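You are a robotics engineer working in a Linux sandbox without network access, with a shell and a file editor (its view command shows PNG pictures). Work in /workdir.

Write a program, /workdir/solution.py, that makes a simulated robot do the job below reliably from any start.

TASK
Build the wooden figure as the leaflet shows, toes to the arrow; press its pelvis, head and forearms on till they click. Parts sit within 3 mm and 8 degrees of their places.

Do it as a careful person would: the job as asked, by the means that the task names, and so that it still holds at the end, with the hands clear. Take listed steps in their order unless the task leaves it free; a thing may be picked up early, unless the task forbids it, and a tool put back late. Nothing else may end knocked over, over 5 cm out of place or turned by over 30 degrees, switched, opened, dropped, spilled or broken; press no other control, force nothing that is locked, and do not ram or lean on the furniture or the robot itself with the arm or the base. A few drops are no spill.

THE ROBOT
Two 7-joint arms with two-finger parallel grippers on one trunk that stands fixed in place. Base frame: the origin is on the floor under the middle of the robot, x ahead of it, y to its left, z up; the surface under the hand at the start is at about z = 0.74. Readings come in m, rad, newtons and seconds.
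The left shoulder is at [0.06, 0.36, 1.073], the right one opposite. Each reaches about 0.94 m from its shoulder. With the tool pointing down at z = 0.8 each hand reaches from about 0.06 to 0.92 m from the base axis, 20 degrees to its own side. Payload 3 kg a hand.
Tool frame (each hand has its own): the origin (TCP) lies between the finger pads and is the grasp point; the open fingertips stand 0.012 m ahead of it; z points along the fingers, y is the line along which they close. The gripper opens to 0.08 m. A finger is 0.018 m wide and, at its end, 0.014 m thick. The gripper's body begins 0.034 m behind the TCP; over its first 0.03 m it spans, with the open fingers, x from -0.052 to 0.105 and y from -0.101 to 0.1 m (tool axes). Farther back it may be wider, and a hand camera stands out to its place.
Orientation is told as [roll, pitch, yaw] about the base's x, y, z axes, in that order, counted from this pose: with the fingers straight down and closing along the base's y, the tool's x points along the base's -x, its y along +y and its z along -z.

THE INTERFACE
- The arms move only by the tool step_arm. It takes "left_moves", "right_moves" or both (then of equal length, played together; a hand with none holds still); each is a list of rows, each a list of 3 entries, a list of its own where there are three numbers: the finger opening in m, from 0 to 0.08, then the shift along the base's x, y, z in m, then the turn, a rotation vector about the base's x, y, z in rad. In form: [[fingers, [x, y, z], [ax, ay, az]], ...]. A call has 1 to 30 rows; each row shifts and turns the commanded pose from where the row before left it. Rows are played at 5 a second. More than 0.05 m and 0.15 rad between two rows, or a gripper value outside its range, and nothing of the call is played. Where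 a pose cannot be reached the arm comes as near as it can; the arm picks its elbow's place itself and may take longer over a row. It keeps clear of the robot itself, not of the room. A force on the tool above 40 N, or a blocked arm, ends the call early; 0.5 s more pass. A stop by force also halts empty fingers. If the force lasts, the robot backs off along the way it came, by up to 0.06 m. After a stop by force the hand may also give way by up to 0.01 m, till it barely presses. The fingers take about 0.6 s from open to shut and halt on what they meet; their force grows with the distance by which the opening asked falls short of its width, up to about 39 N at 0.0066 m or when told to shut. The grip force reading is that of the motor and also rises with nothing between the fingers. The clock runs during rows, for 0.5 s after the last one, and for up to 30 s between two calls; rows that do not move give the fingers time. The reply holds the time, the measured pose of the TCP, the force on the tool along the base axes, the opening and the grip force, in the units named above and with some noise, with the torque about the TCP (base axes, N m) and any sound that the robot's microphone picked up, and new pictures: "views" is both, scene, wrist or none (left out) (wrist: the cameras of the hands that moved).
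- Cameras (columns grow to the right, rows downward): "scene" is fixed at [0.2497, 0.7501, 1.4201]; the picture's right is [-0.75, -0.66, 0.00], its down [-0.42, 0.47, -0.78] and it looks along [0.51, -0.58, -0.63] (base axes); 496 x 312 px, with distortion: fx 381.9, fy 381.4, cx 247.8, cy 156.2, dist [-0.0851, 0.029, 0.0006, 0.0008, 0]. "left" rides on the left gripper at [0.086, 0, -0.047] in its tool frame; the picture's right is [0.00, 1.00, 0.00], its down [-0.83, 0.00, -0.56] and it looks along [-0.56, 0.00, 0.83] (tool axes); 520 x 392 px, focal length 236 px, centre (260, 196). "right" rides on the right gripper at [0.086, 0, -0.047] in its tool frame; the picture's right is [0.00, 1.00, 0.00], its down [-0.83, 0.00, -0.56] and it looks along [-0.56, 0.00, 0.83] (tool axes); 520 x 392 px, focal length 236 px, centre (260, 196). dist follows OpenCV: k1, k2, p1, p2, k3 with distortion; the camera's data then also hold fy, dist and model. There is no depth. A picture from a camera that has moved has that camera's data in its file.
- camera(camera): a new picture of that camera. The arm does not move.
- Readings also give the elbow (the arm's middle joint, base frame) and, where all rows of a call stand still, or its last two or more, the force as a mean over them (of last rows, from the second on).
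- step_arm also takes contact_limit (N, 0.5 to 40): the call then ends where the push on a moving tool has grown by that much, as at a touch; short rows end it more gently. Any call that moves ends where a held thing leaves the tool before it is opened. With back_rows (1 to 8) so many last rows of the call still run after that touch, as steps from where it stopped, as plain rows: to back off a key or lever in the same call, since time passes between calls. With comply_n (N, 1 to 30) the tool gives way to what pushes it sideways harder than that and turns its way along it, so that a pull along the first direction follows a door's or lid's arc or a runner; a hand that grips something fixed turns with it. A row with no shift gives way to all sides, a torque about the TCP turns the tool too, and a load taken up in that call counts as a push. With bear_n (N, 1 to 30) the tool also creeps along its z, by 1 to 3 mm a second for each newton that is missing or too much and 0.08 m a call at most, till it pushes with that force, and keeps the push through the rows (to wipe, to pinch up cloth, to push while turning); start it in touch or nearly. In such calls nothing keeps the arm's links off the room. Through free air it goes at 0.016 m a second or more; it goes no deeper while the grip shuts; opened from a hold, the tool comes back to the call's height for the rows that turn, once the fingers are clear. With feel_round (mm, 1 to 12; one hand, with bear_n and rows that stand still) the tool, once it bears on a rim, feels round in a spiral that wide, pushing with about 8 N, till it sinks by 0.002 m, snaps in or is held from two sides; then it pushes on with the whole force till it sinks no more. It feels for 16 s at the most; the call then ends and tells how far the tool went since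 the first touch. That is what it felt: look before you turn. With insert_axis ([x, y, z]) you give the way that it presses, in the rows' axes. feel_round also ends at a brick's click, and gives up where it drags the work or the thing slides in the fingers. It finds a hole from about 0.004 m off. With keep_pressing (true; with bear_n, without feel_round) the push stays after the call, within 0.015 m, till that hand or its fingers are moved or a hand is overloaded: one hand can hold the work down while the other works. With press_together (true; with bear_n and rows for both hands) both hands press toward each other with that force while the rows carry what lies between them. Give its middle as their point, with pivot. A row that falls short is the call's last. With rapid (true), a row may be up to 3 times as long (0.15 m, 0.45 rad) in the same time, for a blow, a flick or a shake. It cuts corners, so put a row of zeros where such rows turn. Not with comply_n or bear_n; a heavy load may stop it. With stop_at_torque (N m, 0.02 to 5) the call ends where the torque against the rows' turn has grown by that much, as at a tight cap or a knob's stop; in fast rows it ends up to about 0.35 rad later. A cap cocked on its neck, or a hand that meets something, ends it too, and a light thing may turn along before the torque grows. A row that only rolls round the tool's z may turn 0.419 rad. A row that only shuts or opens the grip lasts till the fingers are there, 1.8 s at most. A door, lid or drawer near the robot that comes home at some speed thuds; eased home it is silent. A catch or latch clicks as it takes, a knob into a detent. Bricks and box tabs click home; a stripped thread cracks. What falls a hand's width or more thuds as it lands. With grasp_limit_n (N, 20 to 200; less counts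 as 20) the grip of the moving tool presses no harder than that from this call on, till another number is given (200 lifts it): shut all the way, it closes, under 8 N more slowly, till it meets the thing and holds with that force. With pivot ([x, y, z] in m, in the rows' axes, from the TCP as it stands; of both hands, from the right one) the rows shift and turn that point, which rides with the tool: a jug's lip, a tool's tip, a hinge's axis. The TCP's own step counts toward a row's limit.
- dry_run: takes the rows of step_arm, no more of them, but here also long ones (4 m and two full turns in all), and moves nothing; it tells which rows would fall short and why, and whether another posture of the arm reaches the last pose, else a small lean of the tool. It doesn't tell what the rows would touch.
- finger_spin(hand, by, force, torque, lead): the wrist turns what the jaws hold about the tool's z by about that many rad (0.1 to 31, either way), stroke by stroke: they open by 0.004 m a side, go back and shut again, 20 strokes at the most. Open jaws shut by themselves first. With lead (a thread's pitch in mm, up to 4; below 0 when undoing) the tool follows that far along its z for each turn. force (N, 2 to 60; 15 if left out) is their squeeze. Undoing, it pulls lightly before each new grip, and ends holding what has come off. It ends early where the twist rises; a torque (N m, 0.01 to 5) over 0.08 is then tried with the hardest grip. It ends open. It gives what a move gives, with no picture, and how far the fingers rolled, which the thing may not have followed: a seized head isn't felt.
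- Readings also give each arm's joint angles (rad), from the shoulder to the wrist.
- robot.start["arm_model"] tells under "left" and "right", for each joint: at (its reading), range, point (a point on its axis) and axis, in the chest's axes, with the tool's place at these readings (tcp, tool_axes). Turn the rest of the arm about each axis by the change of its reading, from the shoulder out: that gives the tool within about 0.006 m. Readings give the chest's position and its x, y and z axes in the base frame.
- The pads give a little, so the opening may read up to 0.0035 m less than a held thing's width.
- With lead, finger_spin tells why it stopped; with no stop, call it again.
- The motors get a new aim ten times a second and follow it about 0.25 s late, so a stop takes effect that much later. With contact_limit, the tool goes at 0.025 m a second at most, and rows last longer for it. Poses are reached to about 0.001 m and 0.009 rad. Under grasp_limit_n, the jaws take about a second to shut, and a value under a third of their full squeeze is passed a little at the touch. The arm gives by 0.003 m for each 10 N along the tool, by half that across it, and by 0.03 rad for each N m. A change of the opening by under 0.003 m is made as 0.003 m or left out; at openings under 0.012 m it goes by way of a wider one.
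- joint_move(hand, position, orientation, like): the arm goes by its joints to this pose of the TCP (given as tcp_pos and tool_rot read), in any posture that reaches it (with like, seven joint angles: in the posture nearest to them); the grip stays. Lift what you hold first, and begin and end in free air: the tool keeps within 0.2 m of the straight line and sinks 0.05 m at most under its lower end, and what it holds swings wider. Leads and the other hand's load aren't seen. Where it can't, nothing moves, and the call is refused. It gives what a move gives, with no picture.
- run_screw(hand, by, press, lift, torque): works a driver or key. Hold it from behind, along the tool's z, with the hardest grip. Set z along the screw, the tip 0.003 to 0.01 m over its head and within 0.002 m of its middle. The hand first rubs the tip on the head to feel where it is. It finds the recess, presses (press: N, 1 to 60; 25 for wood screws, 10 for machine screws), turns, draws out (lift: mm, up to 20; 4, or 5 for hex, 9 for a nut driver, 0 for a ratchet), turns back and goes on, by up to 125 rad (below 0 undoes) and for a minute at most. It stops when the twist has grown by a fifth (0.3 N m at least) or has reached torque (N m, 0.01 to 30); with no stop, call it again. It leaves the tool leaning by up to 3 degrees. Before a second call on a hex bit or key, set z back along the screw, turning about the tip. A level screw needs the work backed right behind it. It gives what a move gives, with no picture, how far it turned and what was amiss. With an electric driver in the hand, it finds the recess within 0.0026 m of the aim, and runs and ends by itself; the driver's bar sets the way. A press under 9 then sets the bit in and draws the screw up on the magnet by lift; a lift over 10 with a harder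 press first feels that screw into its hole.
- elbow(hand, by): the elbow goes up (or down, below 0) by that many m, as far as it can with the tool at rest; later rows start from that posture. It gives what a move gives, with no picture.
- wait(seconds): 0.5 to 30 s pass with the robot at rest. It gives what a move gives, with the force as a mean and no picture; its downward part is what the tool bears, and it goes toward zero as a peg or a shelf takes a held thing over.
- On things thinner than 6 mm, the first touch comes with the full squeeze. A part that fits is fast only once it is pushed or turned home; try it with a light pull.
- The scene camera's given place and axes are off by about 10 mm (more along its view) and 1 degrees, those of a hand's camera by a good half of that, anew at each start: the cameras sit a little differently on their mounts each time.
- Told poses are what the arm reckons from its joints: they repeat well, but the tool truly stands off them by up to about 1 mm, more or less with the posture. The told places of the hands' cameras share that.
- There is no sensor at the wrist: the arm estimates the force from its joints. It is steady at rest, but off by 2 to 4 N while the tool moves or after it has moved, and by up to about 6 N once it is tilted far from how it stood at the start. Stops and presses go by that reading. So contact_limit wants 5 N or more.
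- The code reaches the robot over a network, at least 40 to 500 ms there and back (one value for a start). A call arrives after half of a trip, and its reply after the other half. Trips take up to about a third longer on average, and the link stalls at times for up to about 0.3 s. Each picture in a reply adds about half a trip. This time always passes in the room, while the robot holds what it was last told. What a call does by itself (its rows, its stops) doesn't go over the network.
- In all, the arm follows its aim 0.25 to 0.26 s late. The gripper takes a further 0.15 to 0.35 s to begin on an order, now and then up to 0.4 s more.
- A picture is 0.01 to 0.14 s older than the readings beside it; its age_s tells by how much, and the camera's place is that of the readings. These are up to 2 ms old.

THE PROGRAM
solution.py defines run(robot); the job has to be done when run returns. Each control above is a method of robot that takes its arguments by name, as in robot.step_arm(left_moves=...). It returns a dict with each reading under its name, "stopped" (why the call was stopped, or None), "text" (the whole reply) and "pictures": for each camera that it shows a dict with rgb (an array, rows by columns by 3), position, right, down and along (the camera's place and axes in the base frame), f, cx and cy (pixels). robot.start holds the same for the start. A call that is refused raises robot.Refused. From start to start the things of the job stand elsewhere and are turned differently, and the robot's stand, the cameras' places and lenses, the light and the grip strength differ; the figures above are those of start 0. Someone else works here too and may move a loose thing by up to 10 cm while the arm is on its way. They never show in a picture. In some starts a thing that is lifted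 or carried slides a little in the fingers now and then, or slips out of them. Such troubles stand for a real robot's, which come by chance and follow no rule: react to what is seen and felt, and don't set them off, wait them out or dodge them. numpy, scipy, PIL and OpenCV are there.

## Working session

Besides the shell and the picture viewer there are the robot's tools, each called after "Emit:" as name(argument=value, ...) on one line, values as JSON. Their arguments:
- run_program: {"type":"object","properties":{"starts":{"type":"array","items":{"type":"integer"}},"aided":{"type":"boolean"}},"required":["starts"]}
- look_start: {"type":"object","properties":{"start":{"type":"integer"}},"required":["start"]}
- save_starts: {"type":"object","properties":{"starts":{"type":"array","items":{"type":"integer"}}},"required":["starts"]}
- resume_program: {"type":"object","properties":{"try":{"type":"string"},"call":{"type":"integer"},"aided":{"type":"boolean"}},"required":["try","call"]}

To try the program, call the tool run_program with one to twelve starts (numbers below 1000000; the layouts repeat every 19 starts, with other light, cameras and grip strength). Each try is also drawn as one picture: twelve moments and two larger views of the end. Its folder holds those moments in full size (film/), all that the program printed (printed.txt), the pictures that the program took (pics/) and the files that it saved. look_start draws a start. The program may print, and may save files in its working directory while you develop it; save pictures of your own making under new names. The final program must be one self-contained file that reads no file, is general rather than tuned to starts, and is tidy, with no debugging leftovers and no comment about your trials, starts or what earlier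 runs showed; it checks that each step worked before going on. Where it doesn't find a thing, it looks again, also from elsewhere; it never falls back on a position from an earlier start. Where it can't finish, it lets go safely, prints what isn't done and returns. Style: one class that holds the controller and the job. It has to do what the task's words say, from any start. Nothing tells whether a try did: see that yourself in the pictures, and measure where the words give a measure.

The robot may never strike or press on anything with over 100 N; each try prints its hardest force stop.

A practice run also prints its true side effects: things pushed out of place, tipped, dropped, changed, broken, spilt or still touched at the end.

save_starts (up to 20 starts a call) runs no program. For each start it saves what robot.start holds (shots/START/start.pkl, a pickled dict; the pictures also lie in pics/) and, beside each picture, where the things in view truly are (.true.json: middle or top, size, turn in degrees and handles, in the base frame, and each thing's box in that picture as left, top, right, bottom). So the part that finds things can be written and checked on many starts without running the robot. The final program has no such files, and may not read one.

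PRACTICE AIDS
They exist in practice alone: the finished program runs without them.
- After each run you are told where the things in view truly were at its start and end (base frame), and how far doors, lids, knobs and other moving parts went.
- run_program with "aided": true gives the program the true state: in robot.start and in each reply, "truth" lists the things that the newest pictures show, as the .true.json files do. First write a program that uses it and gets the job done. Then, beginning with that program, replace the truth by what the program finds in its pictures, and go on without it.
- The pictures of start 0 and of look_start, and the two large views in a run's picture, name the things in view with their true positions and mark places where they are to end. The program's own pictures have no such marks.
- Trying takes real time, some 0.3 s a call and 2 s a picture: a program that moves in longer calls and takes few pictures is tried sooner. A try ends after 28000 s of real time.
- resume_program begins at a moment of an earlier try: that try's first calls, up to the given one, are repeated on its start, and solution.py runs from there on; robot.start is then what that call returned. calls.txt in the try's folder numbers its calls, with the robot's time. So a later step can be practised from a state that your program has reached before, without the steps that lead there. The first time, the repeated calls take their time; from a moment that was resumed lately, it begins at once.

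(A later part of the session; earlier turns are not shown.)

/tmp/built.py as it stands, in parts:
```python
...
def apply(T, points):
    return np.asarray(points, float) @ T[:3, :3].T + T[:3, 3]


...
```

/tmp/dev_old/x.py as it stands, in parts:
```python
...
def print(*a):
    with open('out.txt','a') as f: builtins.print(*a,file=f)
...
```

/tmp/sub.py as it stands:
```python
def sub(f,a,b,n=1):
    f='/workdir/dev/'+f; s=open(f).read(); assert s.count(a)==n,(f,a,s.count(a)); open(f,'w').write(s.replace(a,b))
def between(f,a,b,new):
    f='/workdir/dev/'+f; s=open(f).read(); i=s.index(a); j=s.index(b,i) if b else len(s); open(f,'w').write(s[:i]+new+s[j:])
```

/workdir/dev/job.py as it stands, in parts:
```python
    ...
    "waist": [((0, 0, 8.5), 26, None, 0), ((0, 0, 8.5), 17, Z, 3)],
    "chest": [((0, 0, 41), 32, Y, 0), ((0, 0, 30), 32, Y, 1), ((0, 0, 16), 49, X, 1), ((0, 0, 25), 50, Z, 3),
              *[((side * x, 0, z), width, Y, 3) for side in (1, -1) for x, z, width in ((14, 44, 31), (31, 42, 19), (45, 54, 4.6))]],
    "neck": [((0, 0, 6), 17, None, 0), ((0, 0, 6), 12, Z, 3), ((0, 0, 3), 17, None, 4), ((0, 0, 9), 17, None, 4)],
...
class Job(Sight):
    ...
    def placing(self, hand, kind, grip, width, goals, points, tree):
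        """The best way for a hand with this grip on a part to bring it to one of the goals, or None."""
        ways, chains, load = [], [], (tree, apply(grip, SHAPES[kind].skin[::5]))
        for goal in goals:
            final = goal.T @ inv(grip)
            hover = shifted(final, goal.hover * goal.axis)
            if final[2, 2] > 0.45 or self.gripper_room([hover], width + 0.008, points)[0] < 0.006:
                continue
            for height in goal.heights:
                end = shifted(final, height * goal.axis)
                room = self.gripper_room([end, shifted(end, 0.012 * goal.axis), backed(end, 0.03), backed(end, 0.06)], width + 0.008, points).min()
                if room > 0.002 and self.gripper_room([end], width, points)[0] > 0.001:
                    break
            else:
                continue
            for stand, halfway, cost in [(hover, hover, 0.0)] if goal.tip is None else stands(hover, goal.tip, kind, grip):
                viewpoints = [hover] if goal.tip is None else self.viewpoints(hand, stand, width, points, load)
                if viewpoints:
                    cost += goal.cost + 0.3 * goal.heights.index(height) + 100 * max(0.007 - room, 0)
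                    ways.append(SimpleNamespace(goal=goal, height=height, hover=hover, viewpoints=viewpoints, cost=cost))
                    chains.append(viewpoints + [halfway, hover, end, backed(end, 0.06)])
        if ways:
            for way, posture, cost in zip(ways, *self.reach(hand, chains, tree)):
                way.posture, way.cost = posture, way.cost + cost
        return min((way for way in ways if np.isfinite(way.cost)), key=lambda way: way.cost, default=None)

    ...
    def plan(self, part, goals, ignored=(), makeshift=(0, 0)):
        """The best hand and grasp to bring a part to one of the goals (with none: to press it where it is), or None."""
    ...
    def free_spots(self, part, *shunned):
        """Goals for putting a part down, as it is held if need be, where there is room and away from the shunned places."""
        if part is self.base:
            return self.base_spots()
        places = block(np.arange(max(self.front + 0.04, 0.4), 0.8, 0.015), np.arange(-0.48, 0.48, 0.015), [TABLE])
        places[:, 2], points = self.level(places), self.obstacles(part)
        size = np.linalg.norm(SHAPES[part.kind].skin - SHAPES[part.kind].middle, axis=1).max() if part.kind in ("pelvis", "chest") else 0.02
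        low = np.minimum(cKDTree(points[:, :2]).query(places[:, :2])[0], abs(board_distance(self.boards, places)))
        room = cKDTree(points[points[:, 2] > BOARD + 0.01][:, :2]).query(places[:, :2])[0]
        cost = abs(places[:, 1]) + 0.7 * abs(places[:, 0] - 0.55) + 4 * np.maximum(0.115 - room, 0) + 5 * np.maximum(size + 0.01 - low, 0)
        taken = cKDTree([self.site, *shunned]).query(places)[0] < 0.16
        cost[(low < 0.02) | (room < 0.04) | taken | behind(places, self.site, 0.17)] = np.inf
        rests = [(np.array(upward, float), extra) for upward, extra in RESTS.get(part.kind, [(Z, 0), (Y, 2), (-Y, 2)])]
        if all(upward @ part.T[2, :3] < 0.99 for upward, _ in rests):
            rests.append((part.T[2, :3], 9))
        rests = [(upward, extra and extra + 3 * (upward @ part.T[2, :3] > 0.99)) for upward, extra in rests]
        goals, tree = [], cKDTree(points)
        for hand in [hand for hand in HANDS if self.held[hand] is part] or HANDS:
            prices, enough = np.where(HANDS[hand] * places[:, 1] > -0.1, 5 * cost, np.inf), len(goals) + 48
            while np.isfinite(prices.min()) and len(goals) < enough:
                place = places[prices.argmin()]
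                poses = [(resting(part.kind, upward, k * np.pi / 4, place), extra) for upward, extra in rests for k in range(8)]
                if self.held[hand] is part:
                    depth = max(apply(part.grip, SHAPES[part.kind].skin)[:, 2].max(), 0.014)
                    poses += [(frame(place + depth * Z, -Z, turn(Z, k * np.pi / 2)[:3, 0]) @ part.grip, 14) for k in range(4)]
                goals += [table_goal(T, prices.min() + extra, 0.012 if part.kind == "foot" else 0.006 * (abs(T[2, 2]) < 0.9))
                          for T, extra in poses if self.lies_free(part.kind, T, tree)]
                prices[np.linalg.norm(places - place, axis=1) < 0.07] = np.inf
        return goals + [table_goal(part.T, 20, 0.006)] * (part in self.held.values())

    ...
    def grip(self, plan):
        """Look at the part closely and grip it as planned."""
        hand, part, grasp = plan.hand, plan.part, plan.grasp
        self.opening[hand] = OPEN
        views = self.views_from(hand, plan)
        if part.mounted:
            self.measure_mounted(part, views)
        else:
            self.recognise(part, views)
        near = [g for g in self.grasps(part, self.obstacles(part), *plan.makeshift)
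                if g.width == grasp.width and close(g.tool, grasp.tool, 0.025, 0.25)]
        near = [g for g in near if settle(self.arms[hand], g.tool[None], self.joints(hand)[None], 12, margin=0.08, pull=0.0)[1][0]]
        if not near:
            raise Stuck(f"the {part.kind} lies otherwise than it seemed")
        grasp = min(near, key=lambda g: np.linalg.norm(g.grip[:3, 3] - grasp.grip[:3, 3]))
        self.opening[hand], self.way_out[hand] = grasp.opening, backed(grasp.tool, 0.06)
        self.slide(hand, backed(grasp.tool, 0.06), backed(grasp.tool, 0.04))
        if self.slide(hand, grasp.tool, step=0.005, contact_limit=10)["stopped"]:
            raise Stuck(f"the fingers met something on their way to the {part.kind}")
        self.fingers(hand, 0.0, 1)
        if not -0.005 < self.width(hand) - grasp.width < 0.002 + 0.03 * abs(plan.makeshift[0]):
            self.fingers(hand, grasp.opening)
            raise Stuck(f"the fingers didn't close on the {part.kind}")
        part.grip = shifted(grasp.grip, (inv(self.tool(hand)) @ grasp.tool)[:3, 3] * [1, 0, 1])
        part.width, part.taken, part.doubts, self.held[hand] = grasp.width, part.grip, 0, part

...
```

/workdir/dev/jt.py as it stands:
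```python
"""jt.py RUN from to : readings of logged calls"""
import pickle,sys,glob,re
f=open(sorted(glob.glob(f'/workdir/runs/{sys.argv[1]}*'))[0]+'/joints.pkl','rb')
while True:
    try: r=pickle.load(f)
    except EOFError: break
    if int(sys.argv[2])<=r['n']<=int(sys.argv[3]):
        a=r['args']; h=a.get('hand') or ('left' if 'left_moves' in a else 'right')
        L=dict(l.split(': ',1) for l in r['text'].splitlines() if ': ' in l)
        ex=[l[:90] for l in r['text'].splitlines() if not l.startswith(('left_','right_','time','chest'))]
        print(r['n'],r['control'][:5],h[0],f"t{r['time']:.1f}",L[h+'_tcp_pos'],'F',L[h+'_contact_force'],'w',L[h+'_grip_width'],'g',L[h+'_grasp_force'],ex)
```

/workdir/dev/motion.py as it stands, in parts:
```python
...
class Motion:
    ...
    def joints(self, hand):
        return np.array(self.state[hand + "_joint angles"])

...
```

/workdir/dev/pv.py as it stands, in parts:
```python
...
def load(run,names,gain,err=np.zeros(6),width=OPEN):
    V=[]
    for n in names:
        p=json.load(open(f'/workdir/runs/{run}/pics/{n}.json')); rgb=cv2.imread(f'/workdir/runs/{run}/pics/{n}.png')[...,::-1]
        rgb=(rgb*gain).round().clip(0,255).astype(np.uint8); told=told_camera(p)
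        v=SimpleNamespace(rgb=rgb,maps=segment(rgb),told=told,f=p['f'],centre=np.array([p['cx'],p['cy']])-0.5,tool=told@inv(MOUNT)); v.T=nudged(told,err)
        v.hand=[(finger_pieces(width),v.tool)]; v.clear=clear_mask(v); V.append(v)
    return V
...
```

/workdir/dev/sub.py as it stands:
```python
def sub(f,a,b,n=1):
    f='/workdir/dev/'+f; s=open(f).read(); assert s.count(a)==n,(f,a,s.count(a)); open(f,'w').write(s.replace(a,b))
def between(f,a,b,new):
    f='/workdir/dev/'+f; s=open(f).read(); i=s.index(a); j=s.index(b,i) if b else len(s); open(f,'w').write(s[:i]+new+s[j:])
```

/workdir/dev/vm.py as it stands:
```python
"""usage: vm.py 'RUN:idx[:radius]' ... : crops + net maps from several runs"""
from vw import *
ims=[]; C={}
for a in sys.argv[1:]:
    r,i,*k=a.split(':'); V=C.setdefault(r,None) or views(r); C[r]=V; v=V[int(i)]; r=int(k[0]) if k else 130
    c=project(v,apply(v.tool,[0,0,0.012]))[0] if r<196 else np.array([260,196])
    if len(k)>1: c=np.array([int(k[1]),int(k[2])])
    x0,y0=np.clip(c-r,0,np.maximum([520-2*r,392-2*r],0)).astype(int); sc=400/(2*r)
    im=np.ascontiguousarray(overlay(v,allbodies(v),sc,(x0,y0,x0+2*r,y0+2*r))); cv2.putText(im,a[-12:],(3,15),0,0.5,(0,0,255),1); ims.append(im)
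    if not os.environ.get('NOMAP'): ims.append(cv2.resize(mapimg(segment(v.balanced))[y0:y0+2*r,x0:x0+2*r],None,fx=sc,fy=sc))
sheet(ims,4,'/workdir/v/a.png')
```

```bash
cd /workdir/dev; export OPENBLAS_NUM_THREADS=1; python3 jt.py 045_start108 379 384 | cut -c1-250; python3 - <<'E'
import pickle,numpy as np
np.set_printoptions(precision=2,suppress=True,linewidth=200)
f=open('/workdir/runs/045_start108/joints.pkl','rb')
while True:
    r=pickle.load(f)
    if 380<=r['n']<=382: print(r['n'],r['q']['left'],r['q']['right'],{k:np.round(v,2) for k,v in r['args'].items() if k in('like','position')},r['tool']['right'][:3,3])
    if r['n']==381: print([l for l in r['text'].splitlines() if 'torque' in l or 'elbow' in l])
    if r['n']>382: break
E
sed -n 176,298p motion.py
```

```text
379 step_ l t903.5 [0.3799, -0.2257, 0.78] F [-1.3, -0.2, 0.7] w 0.0308 g 38.2 ["left joints allow a turn about the tool's z of: [3.84, -2.967]"]
380 step_ l t905.5 [0.3795, -0.2258, 0.825] F [1.6, -1.2, 0.2] w 0.0308 g 38.1 ["left joints allow a turn about the tool's z of: [3.84, -2.967]"]
381 joint l t908.7 [0.5603, -0.0536, 1.1071] F [3.5, 10.5, 13.3] w 0.0038 g 0.0 ['heard: thud', 'stopped (left hand): the held thing left the tool; the commanded pose is now the measured ']
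382 step_ l t909.5 [0.5535, -0.0643, 1.0907] F [0.4, -1.0, 0.9] w 0.0 g 29.3 ["left joints allow a turn about the tool's z of: [2.967, -2.967]"]
383 step_ l t911.6 [0.5539, -0.0643, 1.0907] F [0.7, -1.2, -0.3] w 0.0399 g 0.1 ["left joints allow a turn about the tool's z of: [2.967, -2.967]"]
384 joint l t913.8 [0.4818, 0.3804, 1.0101] F [-0.8, -1.4, 0.0] w 0.0399 g 0.1 []
380 [ 0.97  0.69  0.11  1.73 -0.11  0.74 -0.31] [-0.07 -0.91  0.    2.66  0.    1.4  -0.07] {} [ 0.34 -0.38  1.14]
381 [ 0.59  0.26  0.12  1.65 -0.02  1.15 -0.82] [-0.07 -0.91  0.01  2.65  0.    1.4  -0.07] {'position': array([0.56, 0.  , 1.16]), 'like': array([ 0.53,  0.17,  0.1 ,  1.63, -0.02,  1.33, -0.96])} [ 0.34 -0.37  1.14]
['left_torque: [-1.06, 0.4, 0.19]', 'left_elbow: [0.1891, 0.2621, 1.3569]', 'right_torque: [-0.48, -0.43, 0.0]', 'right_elbow: [-0.14, -0.3448, 1.332]']
382 [ 0.6   0.28  0.12  1.67 -0.04  1.15 -0.81] [-0.07 -0.92  0.    2.66  0.    1.4  -0.07] {} [ 0.34 -0.38  1.14]
        return np.minimum((near - radii).min(1), apart.min((1, 2)))

    def room(self, hand, q, space):
        """How far the whole arm stays from everything in each posture; what it holds is also kept over the table."""
        tools, tree = forward(self.arms[hand], q)[2], space.tree
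        room = np.minimum(self.arm_room(hand, q, tree), self.gripper_room(tools, self.width(hand), tree.data))
        part = self.held[hand]
        if part:
            skin = apply(part.grip, SHAPES[part.kind].skin[::3]) @ tools[:, :3, :3].transpose(0, 2, 1) + tools[:, None, :3, 3]
            near = np.minimum(tree.query(skin, distance_upper_bound=0.03)[0], skin[..., 2] - BOARD)
            room = np.min([room, near.min(1), self.wall_distance(skin).min(1), tools[:, 0, 3] - self.front + space.overhang], 0)
            if part.kind == "base":
                room[(tools @ part.grip)[:, 2, 2] < (self.tool(hand) @ part.grip)[2, 2] - 0.04] = -1
        return room

    def reach(self, hand, chains, tree):
        """For each chain of nearby tool poses, the best posture at its first pose and its cost (infinite: none)."""
        arm, chains = self.arms[hand], np.array(chains)
        q, cost = postures(arm, chains[:, 0])
        cost = cost + 0.05 * abs(q - self.joints(hand)).max(2)
        for T in (T for side, T in self.shunned if side == hand):
            cost += 1.5 * np.exp(-(((chains[:, 0] - T) * [2, 2, 2, 20]) ** 2).sum((1, 2)))[:, None]
        which = np.nonzero(np.isfinite(cost))
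        if len(which[0]):
            following = q[which]
            room = self.arm_room(hand, following, tree)
            fine = room > 0.012
            for k in range(1, chains.shape[1]):
                before = following
                following, met = settle(arm, chains[which[0], k], before, 7, margin=0.08, pull=0.0)
                fine &= met & (abs(following - before).max(1) < 0.7) & (self.arm_room(hand, following, tree) > 0.005)
            cost[which] = np.where(fine, cost[which] + 30 * np.maximum(0.04 - room, 0), np.inf)
        best = cost.argmin(1)
        return q[np.arange(len(q)), best], cost.min(1)

    def waypoints(self, hand, start, goal, scatter):
        """The start, the goal, and raised, withdrawn or earlier postures to go by, strewn wider with scatter."""
        arm, seeds, vias = self.arms[hand], [], []
        for q, T in zip((start, goal), forward(arm, np.array([start, goal]))[2]):
            inward = unit((arm["points"][0] - T[:3, 3]) * [1, 1, 0])
            for back, rise, draw in [(0.05, 0.02, 0), (0, 0.08, 0), (0.03, 0.16, 0.03), (0.08, 0.05, 0.1), (0, 0.27, 0.12)] * (1 + 2 * scatter):
                vias.append(shifted(backed(T, back), rise * Z + draw * inward + self.random.normal(0, 0.025 * scatter, 3)))
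                seeds.append(q + self.random.normal(0, 0.1 * scatter, 7))
        q, met = settle(arm, np.array(vias), np.array(seeds), 12, margin=0.1, pull=0.0)
        hubs = start + self.random.uniform(0, 1, (16, 7)) * (goal - start)
        hubs[:, :4] += self.random.uniform(0.3, 1, (16, 1)) * ([0.0, -0.3, 0.0, 2.0] - hubs[:, :4])
        return np.vstack([start, goal, q[met], hubs, self.parking[hand], *self.trail[hand][-5:]])

    def passable(self, hand, ends, rooms, space):
        """Whether the joints can go straight from one posture to another; rooms tell how tight the two ends are."""
        count = int(np.clip(np.linalg.norm((ends[1] - ends[0]) * [40, 40, 30, 30, 18, 18, 8]), 4, 60))
        q, steps = np.linspace(*ends, count), np.arange(count)
        track = forward(self.arms[hand], q)[2][:, :3, 3]
        swing = np.linalg.norm(track - np.linspace(track[0], track[-1], count), axis=1).max()
        first, last = rooms - 0.2 * abs(rooms)
        need = np.minimum(first + 0.002 * (steps - 1), last + 0.002 * (steps[::-1] - 1))
        need = np.clip(need, min(0.003, rooms.min() - 0.001), space.margin)
        return (swing < 0.19 and track[:, 2].min() > track[[0, -1], 2].min() - 0.04
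                and all((self.room(hand, q[k::3], space) >= need[k::3]).all() for k in range(3)))

    def travel(self, hand, goal, posture=None):
        """Go to a tool pose in free air by the joints, round whatever is in the way; an idle other hand goes aside."""
        if not self.held[other(hand)] and posture is not self.parking[hand]:
            self.park(other(hand))
        tree, self.last_goal = cKDTree(self.obstacles()), (hand, goal)
        if posture is None:
            (posture,), (cost,) = self.reach(hand, [[goal]], tree)
            if not np.isfinite(cost):
                raise Stuck("a pose is out of reach")
        for scatter, margin, overhang in ((0, 0.02, 0.01), (1, 0.015, 0.04), (1, 0.01, 0.1), (2, 0.005, 0.3)):
            if self.route(hand, goal, posture, SimpleNamespace(tree=tree, scatter=scatter, margin=margin, overhang=overhang)):
                return
        raise Stuck("there is no free way")

    def route(self, hand, goal, posture, space):
        """Look for the shortest free chain of joint moves to a posture and follow it; tells whether there was one."""
        nodes = self.waypoints(hand, self.joints(hand), posture, space.scatter)
        tools, rooms = forward(self.arms[hand], nodes)[2], self.room(hand, nodes, space)
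        tools[1] = goal
        length, checked, here = abs(nodes[:, None] - nodes).max(2) + 0.7, set(), 0
        length[2:, 2:] += 4 * np.maximum(TABLE + 0.4 - np.minimum.outer(tools[2:, 2, 3], tools[2:, 2, 3]), 0)
        if self.held[hand]:
            length += 8 * np.maximum(tools[:, 2, 3] - tools[:2, 2, 3].max() - 0.07, 0)
        length[2:][rooms[2:] < 0.6 * space.margin] = np.inf
        while here != 1:
            onward, legs = dijkstra(length.T, indices=1, return_predecessors=True)[1], []
            if onward[here] < 0 or len(checked) > 150 * (1 + space.scatter):
                return False
            while not legs or legs[-1][1] != 1:
                at = legs[-1][1] if legs else here
                legs.append((at, onward[at]))
            unchecked = [leg for leg in legs if leg not in checked]
            if unchecked:
                leg = unchecked[-1]
                checked.add(leg)
                if not self.passable(hand, nodes[list(leg)], rooms[list(leg)], space):
                    length[leg] = np.inf
                continue
            ahead, start = onward[here], self.joints(hand)
            try:
                self.follow(hand, tools[ahead], nodes[ahead])
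                here = ahead
            except self.robot.Refused:
                if (self.joints(hand) != start).any():
                    return False
                length[here, ahead] = np.inf
        return True

    def follow(self, hand, goal, posture):
        """Move the joints straight to a posture; with a load in short stretches, lest the arm take a way of its own."""
        count = int(abs(posture - self.joints(hand)).max() / 0.9) + 1 if self.held[hand] else 1
        between = np.linspace(self.joints(hand), posture, count + 1)[1:]
        for q, T in zip(between, [*forward(self.arms[hand], between)[2][:-1], goal]):
            if self.call("joint_move", hand=hand, position=list(T[:3, 3]), orientation=euler(T[:3, :3]), like=list(q))["stopped"]:
                raise Stuck("the arm was stopped on its way")
        self.trail[hand].append(self.joints(hand))

    def parked(self, hand):
        return abs(self.joints(hand) - self.parking[hand]).max() < 0.1

    def park(self, hand):
        if not self.parked(hand):
            self.travel(hand, forward(self.arms[hand], self.parking[hand][None])[2][0], self.parking[hand])
```

```bash
cd /workdir/dev; export OPENBLAS_NUM_THREADS=1; python3 - <<'E'
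from sub import *
sub('job.py','''((0, 0, 25), 50, Z, 3),
              *[((side * x, 0, z), width, Y, 3) for side in (1, -1) for x, z, width in ((14, 44, 31), (31, 42, 19), (45, 54, 4.6))]],''','''((0, 0, 25), 51, Z, 3),
              *[((side * x, 0, z), width, Y, 3) for side in (1, -1) for x, z, width in ((14, 44, 31), (45, 54, 4.6))]],''')
sub('job.py','''< 0.002 + 0.03 * abs(plan.makeshift[0])''','''< 0.003 + 0.03 * abs(plan.makeshift[0])''')
sub('job.py','''        ways, chains, load = [], [], (tree, apply(grip, SHAPES[kind].skin[::5]))
        for goal in goals:
''','''        ways, chains, load = [], [], (tree, apply(grip, SHAPES[kind].skin[::5]))
        if kind == "chest" and width < 0.01:
            # Held by a shoulder pin, it turns in the fingers too easily to be threaded.
            goals = [goal for goal in goals if goal.tip is None]
        for goal in goals:
''')
sub('job.py','''        taken = cKDTree([self.site, *shunned])''','''        cost += 1.5 * np.maximum(self.front + 0.09 - places[:, 0], 0)
        taken = cKDTree([self.site, *shunned])''')
E
for r in 106 111; do awk '/^== step 25/,/^== step 26/' ../runs/045_start$r/out.txt | cut -c1-175 | head -26 | grep -v "carrier chest"; done
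```

```text
== step 25 put the right forearm on c476 t1197.2 real1262
c476 grip forearm right at[ 630.7 -276.1  748.9] tilt49 w8+16 cost0.9
   v183 see forearm d[-0.3  0.1  0.2] sh0.98/180 err[-0.5 -1.   1.6] tilt0/0 yaw-94/-93
   v184 grip forearm d[0.2 0.9 1.6] a[-0.1  0.1  0.1] sh0.86/88 err[-0.3  1.2 -0.4] tilt0/1 yaw-94/-93
   v185 grip forearm d[ 0.1 -0.5 -0. ] a[-0.1 -0.1  0.1] sh0.98/90 err[ 0.7  0.  -1.2] tilt50/50 yaw-87/-85
   v186 weak chest sh0.00/0
   v186 weak chest sh0.00/0
   v186 carrier upper arm d[ 0.7  0.6 -0.2] a[ 0.  -0.  -0.3] sh0.99/132 err[ 0.5 -0.7  0.8] tilt50/51 yaw93/-173
   v187 weak chest sh0.00/0
   v187 weak chest sh0.00/0
   v187 carrier upper arm d[ 0.2  0.2 -0.5] a[ 0.2 -0.   0.1] sh0.99/194 err[ 0.6 -0.6  0.4] tilt50/51 yaw93/-173
   v187 c490 over seat [-1.1 -0.1 13. ] pin10 F[0.4 0.2 0.5]
   c491 step_arm lim=9 row 14 :  changed by as much as was asked; the commanded pose now lies [] r F[0.1 1.3 3.5] p[ 596.3  122.6 1078.3]
   v188 c492 over seat [-2.1  1.1  8.2] pin10 F[0.  1.9 3.6]
   v191 weak chest sh0.00/0
   v191 weak chest sh0.00/0
   v191 carrier upper arm d[-0.2 -0.5  0. ] a[ 0.1 -0.1 -0.2] sh1.00/195 err[ 0.5 -0.1  0.5] tilt50/51 yaw93/-173
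   v191 c497 over seat [ 0.1 -0.1 12.7] pin10 F[0.  0.5 1.4]
   v192 c499 over seat [0.8 0.  6.6] pin10 F[-0.7  0.6  4.5]
   v195 weak chest sh0.00/0
   v195 weak chest sh0.00/0
   v195 carrier upper arm d[ 0.2 -0.1 -0.1] a[ 0.  -0.  -0.1] sh0.99/194 err[ 0.7 -0.2  0.4] tilt50/51 yaw92/-174
== step 25 put the right forearm on c428 t1149.7 real1175
c428 grip forearm right at[ 743.2 -387.4  748.5] tilt62 w8+16 cost3.4
   v169 see forearm d[ 1.6 -0.8  1.2] sh1.00/97 err[-0.1 -1.2  2.1] tilt0/0 yaw-78/-78
   v172 grip forearm d[-0.1  0.3 -4.8] a[0.1 2.  0.2] sh1.00/6 
   v172 carrier upper arm d[2.2 3.6 1. ] a[-0.1  0.2 -1. ] sh0.93/42 err[0.3 0.6 0.7] tilt50/52 yaw91/38
   v173 grip forearm d[-0.8 -0.2 -6.9] a[  0.  -15.4   0. ] sh0.80/5 
   v173 carrier upper arm d[-0.2  0.4  0.5] a[-0.1 -0.1 -0.4] sh0.92/38 err[0.3 1.  1.2] tilt50/52 yaw90/38
   v173 c444 over seat [-0.6  0.  13.3] pin10 F[-1.2  1.8  0.8]
   v174 c446 over seat [-0.5 -0.3  3.3] pin10 F[0.1 2.7 1.2]
   c447 step_arm lim=18.15792641964163 None [] r F[-0.8  2.   1. ] p[ 625.9  119.1 1062.7]
   c448 step_arm lim=25.823454176052735 None [] r F[0.5 2.2 0.5] p[ 625.8  112.1 1057.3]
   c449 step_arm lim=31.99031875661207 None [] r F[0.7 2.7 0.5] p[ 626.2  105.4 1052.2]
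   c450 step_arm lim=None None ['heard: thud, thud'] r F[0.6 2.2 0.5] p[ 625.6  104.8 1052.2]
   v175 sits forearm False d[-1.2 -0.7  0.1] sh0.23/57 w0.09 
   v177 carrier upper arm d[-0.7 -3.7 -2.3] a[-0.2 -0.2  0.9] sh0.98/89 err[ 0.2 -0.7 -0.3] tilt50/51 yaw91/37
   v177 sits forearm False d[0.1 0.1 0.1] sh0.02/119 w0.01 
!! STUCK the forearm doesn't sit on its pin @ mount
v194 stock missing [] lying ['forearm']
c490 grip forearm left at[637.2 294.7 748.7] tilt0 w12+16 cost2.4
   v195 see forearm d[ 0.4 -0.9 -1. ] sh0.98/174 err[-0.7  0.6 -1. ] tilt95/94 yaw-4/177
   v196 grip forearm d[ 0.2  0.6 -0.1] a[-0.   0.5 -0. ] sh0.98/61 err[-0.9  0.2 -1.1] tilt95/94 yaw-4/177
   v197 grip forearm d[-0.2 -0.7 -0. ] a[ 0.  -0.3 -0.5] sh0.97/60 err[0.6 1.1 0.5] tilt51/51 yaw91/-95
   v198 weak chest sh0.89/9
```

```bash
cd /workdir/dev; export OPENBLAS_NUM_THREADS=1; awk '/^== step 25/,/^== step 26/' ../runs/045_start106/out.txt | cut -c1-175 | tail -n +27 | grep -v "chest" | head -22; NOMAP=1 python3 vm.py 045_start111:170:130 045_start111:171:130 045_start111:172:130 045_start111:173:130 && echo ok
```

```text
   v195 c504 over seat [ 1.5  0.3 12.9] pin10 F[-0.1  0.2  0.6]
   v196 grip forearm d[ 1.4 -0.3 -4.3] a[0.1 7.9 0.1] sh0.49/70 err[ 0.2  0.7 -1.3] tilt56/64 yaw-91/-91
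   v196 c506 over seat [-5.7  1.3  7.9] pin10 F[-0.1  2.1  3.6]
   v198 grip forearm d[ 0.1  0.2 -0.6] a[ 0. -0. -0.] sh0.77/90 err[ 0.3  0.1 -0.3] tilt58/66 yaw-88/-87
   v199 carrier upper arm d[-0.9  0.2 -0.1] a[-0.2 -0.  -0.4] sh0.98/215 err[-0.   0.1  0.2] tilt50/52 yaw92/-174
   v199 c511 over seat [-1.5  0.3 13. ] pin10 F[-1.2 -1.3  0.1]
   v200 c513 over seat [-2.2  0.2  3.3] pin10 F[-1.5 -0.2  1.1]
   c514 step_arm lim=20.397930025751513 None [] r F[-0.2 -1.1 -0.7] p[ 598.2  112.8 1066.6]
   c515 step_arm lim=29.28542821428917 None [] r F[-1.2  0.5  1.7] p[ 598.1  104.9 1060.5]
   c516 step_arm lim=32.48575412622228 None [] r F[-1.3  1.   1.6] p[ 597.9   98.1 1055.5]
   c517 step_arm lim=None None ['heard: thud'] r F[ 1.8  0.8 -0.1] p[ 598.1   98.1 1054.4]
   v201 sits forearm False d[-0.4 -0.2 -0.1] sh0.00/88 w0.03 err[-12.7 204.5   1. ] tilt50/52 yaw-88/-83
   v203 carrier upper arm d[-0.2 -0.8  0.6] a[-0.4 -0.1  4.6] sh0.98/85 err[-0.2 -0.7  0.7] tilt50/52 yaw97/-171
   v203 sits forearm False d[-0.   0.2 -0.1] sh0.01/129 w0.01 
!! STUCK the forearm doesn't sit on its pin @ mount
v220 stock missing [] lying ['forearm']
c558 grip forearm left at[645.4  75.6 749.2] tilt49 w12+16 cost3.4
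   v221 see forearm d[-0.8  0.8 -0.7] sh1.00/178 err[ 0.6  0.4 -0.1] tilt94/94 yaw-164/16
   v224 carrier upper arm d[-1.1  0.3  1. ] a[-1.7  0.2 -5.2] sh0.95/123 err[-0.6  0.3  0. ] tilt52/52 yaw94/-171
   v225 carrier upper arm d[0.1 0.2 0.1] a[-0.5 -0.1 -0.1] sh0.95/166 err[-0.5  0.6 -0. ] tilt53/52 yaw94/-171
   v225 c575 over seat [-0.  -0.5 13.8] pin10 F[ 0.9 -1.2  2.3]
   v226 c577 over seat [0.  0.4 2.9] pin10 F[1.5 1.7 2.6]
ok
```

View /workdir/v/a.png

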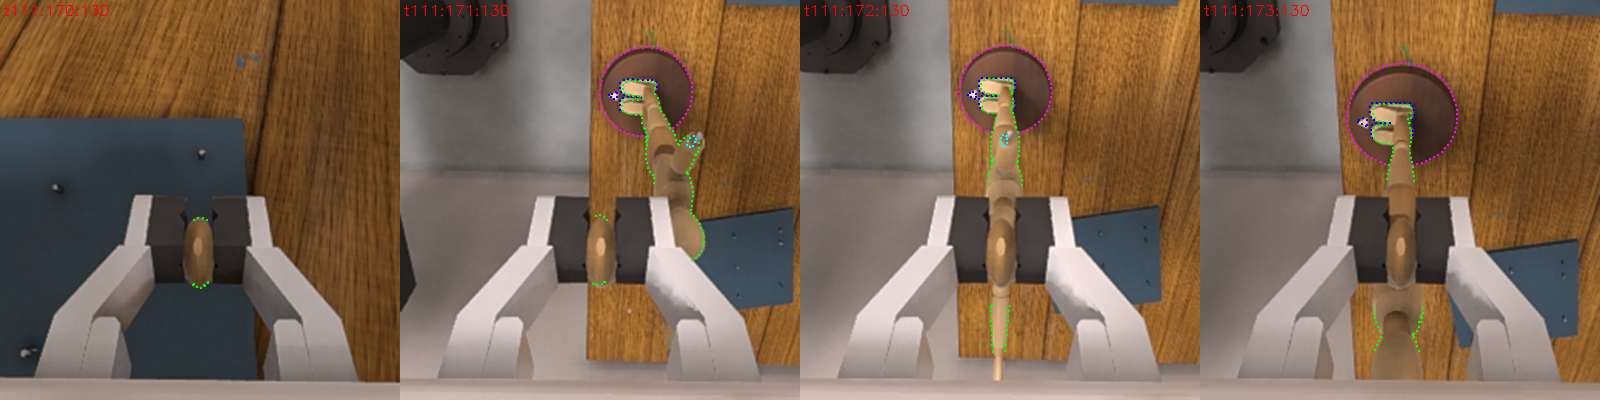

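```bash
cd /workdir; ls; ls dev; wc -l dev/*.py
```

```text
dev
geo.py
lab
pics
runs
scenes
scenes_old
shots
solution.py
start0
v
__pycache__
bak9
build.py
c2.py
cal.py
cal0.pkl
cal5.pkl
cal6.pkl
ch.py
col.py
collect.py
data.py
diag.py
ends.py
ev.py
exp.py
fa.py
find.py
fs.py
ft.py
ft2.py
gains.py
gs.py
gs3.py
gs4.py
gw.py
harness.py
jm.py
jm2.py
job.py
jt.py
k1.py
kin.py
label.py
label2.py
label3.py
label4.py
m1.py
m2.py
m3.py
m4.py
map.py
motion.py
net.pkl
net.py
net0.pkl
net1.pkl
net2.pkl
net3.pkl
net4.pkl
net5.pkl
o.sh
offall.sh
offline.py
pack.py
pg.py
pg2.py
pg3.py
pg4.py
pg5.py
ps.py
pv.py
rc.py
refine.py
rnd.py
s.sh
sh2.py
shapefit.py
shapes.py
show.py
sight.py
st.py
stub.txt
sub.py
t1.py
t10.py
t2.py
t3.py
t4.py
t5.py
t6.py
t7.py
t8.py
t9.py
train.py
vision.py
vm.py
vw.py
weights.py
x.py
x2.py
x3.py
    42 dev/build.py
     9 dev/c2.py
    71 dev/cal.py
    23 dev/ch.py
    19 dev/col.py
    46 dev/collect.py
    51 dev/data.py
    26 dev/diag.py
     8 dev/ends.py
    10 dev/ev.py
    15 dev/exp.py
    17 dev/fa.py
   236 dev/find.py
    26 dev/fs.py
    23 dev/ft.py
    22 dev/ft2.py
    11 dev/gains.py
    26 dev/gs.py
    28 dev/gs3.py
    24 dev/gs4.py
    20 dev/gw.py
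   111 dev/harness.py
    19 dev/jm.py
    36 dev/jm2.py
   744 dev/job.py
    11 dev/jt.py
    16 dev/k1.py
    91 dev/kin.py
    77 dev/label.py
    29 dev/label2.py
    91 dev/label3.py
     9 dev/label4.py
    22 dev/m1.py
    29 dev/m2.py
     7 dev/m3.py
    13 dev/m4.py
    16 dev/map.py
   298 dev/motion.py
    39 dev/net.py
    71 dev/offline.py
     8 dev/pack.py
    16 dev/pg.py
    12 dev/pg2.py
    17 dev/pg3.py
    17 dev/pg4.py
    11 dev/pg5.py
    18 dev/ps.py
    16 dev/pv.py
    23 dev/rc.py
    43 dev/refine.py
    25 dev/rnd.py
     7 dev/sh2.py
    89 dev/shapefit.py
   142 dev/shapes.py
    13 dev/show.py
   261 dev/sight.py
    20 dev/st.py
     4 dev/sub.py
    13 dev/t1.py
    18 dev/t10.py
    17 dev/t2.py
     6 dev/t3.py
     9 dev/t4.py
    32 dev/t5.py
    16 dev/t6.py
    21 dev/t7.py
    25 dev/t8.py
     8 dev/t9.py
   108 dev/train.py
   262 dev/vision.py
    11 dev/vm.py
    29 dev/vw.py
   253 dev/weights.py
    20 dev/x.py
     5 dev/x2.py
    16 dev/x3.py
  4093 total
```

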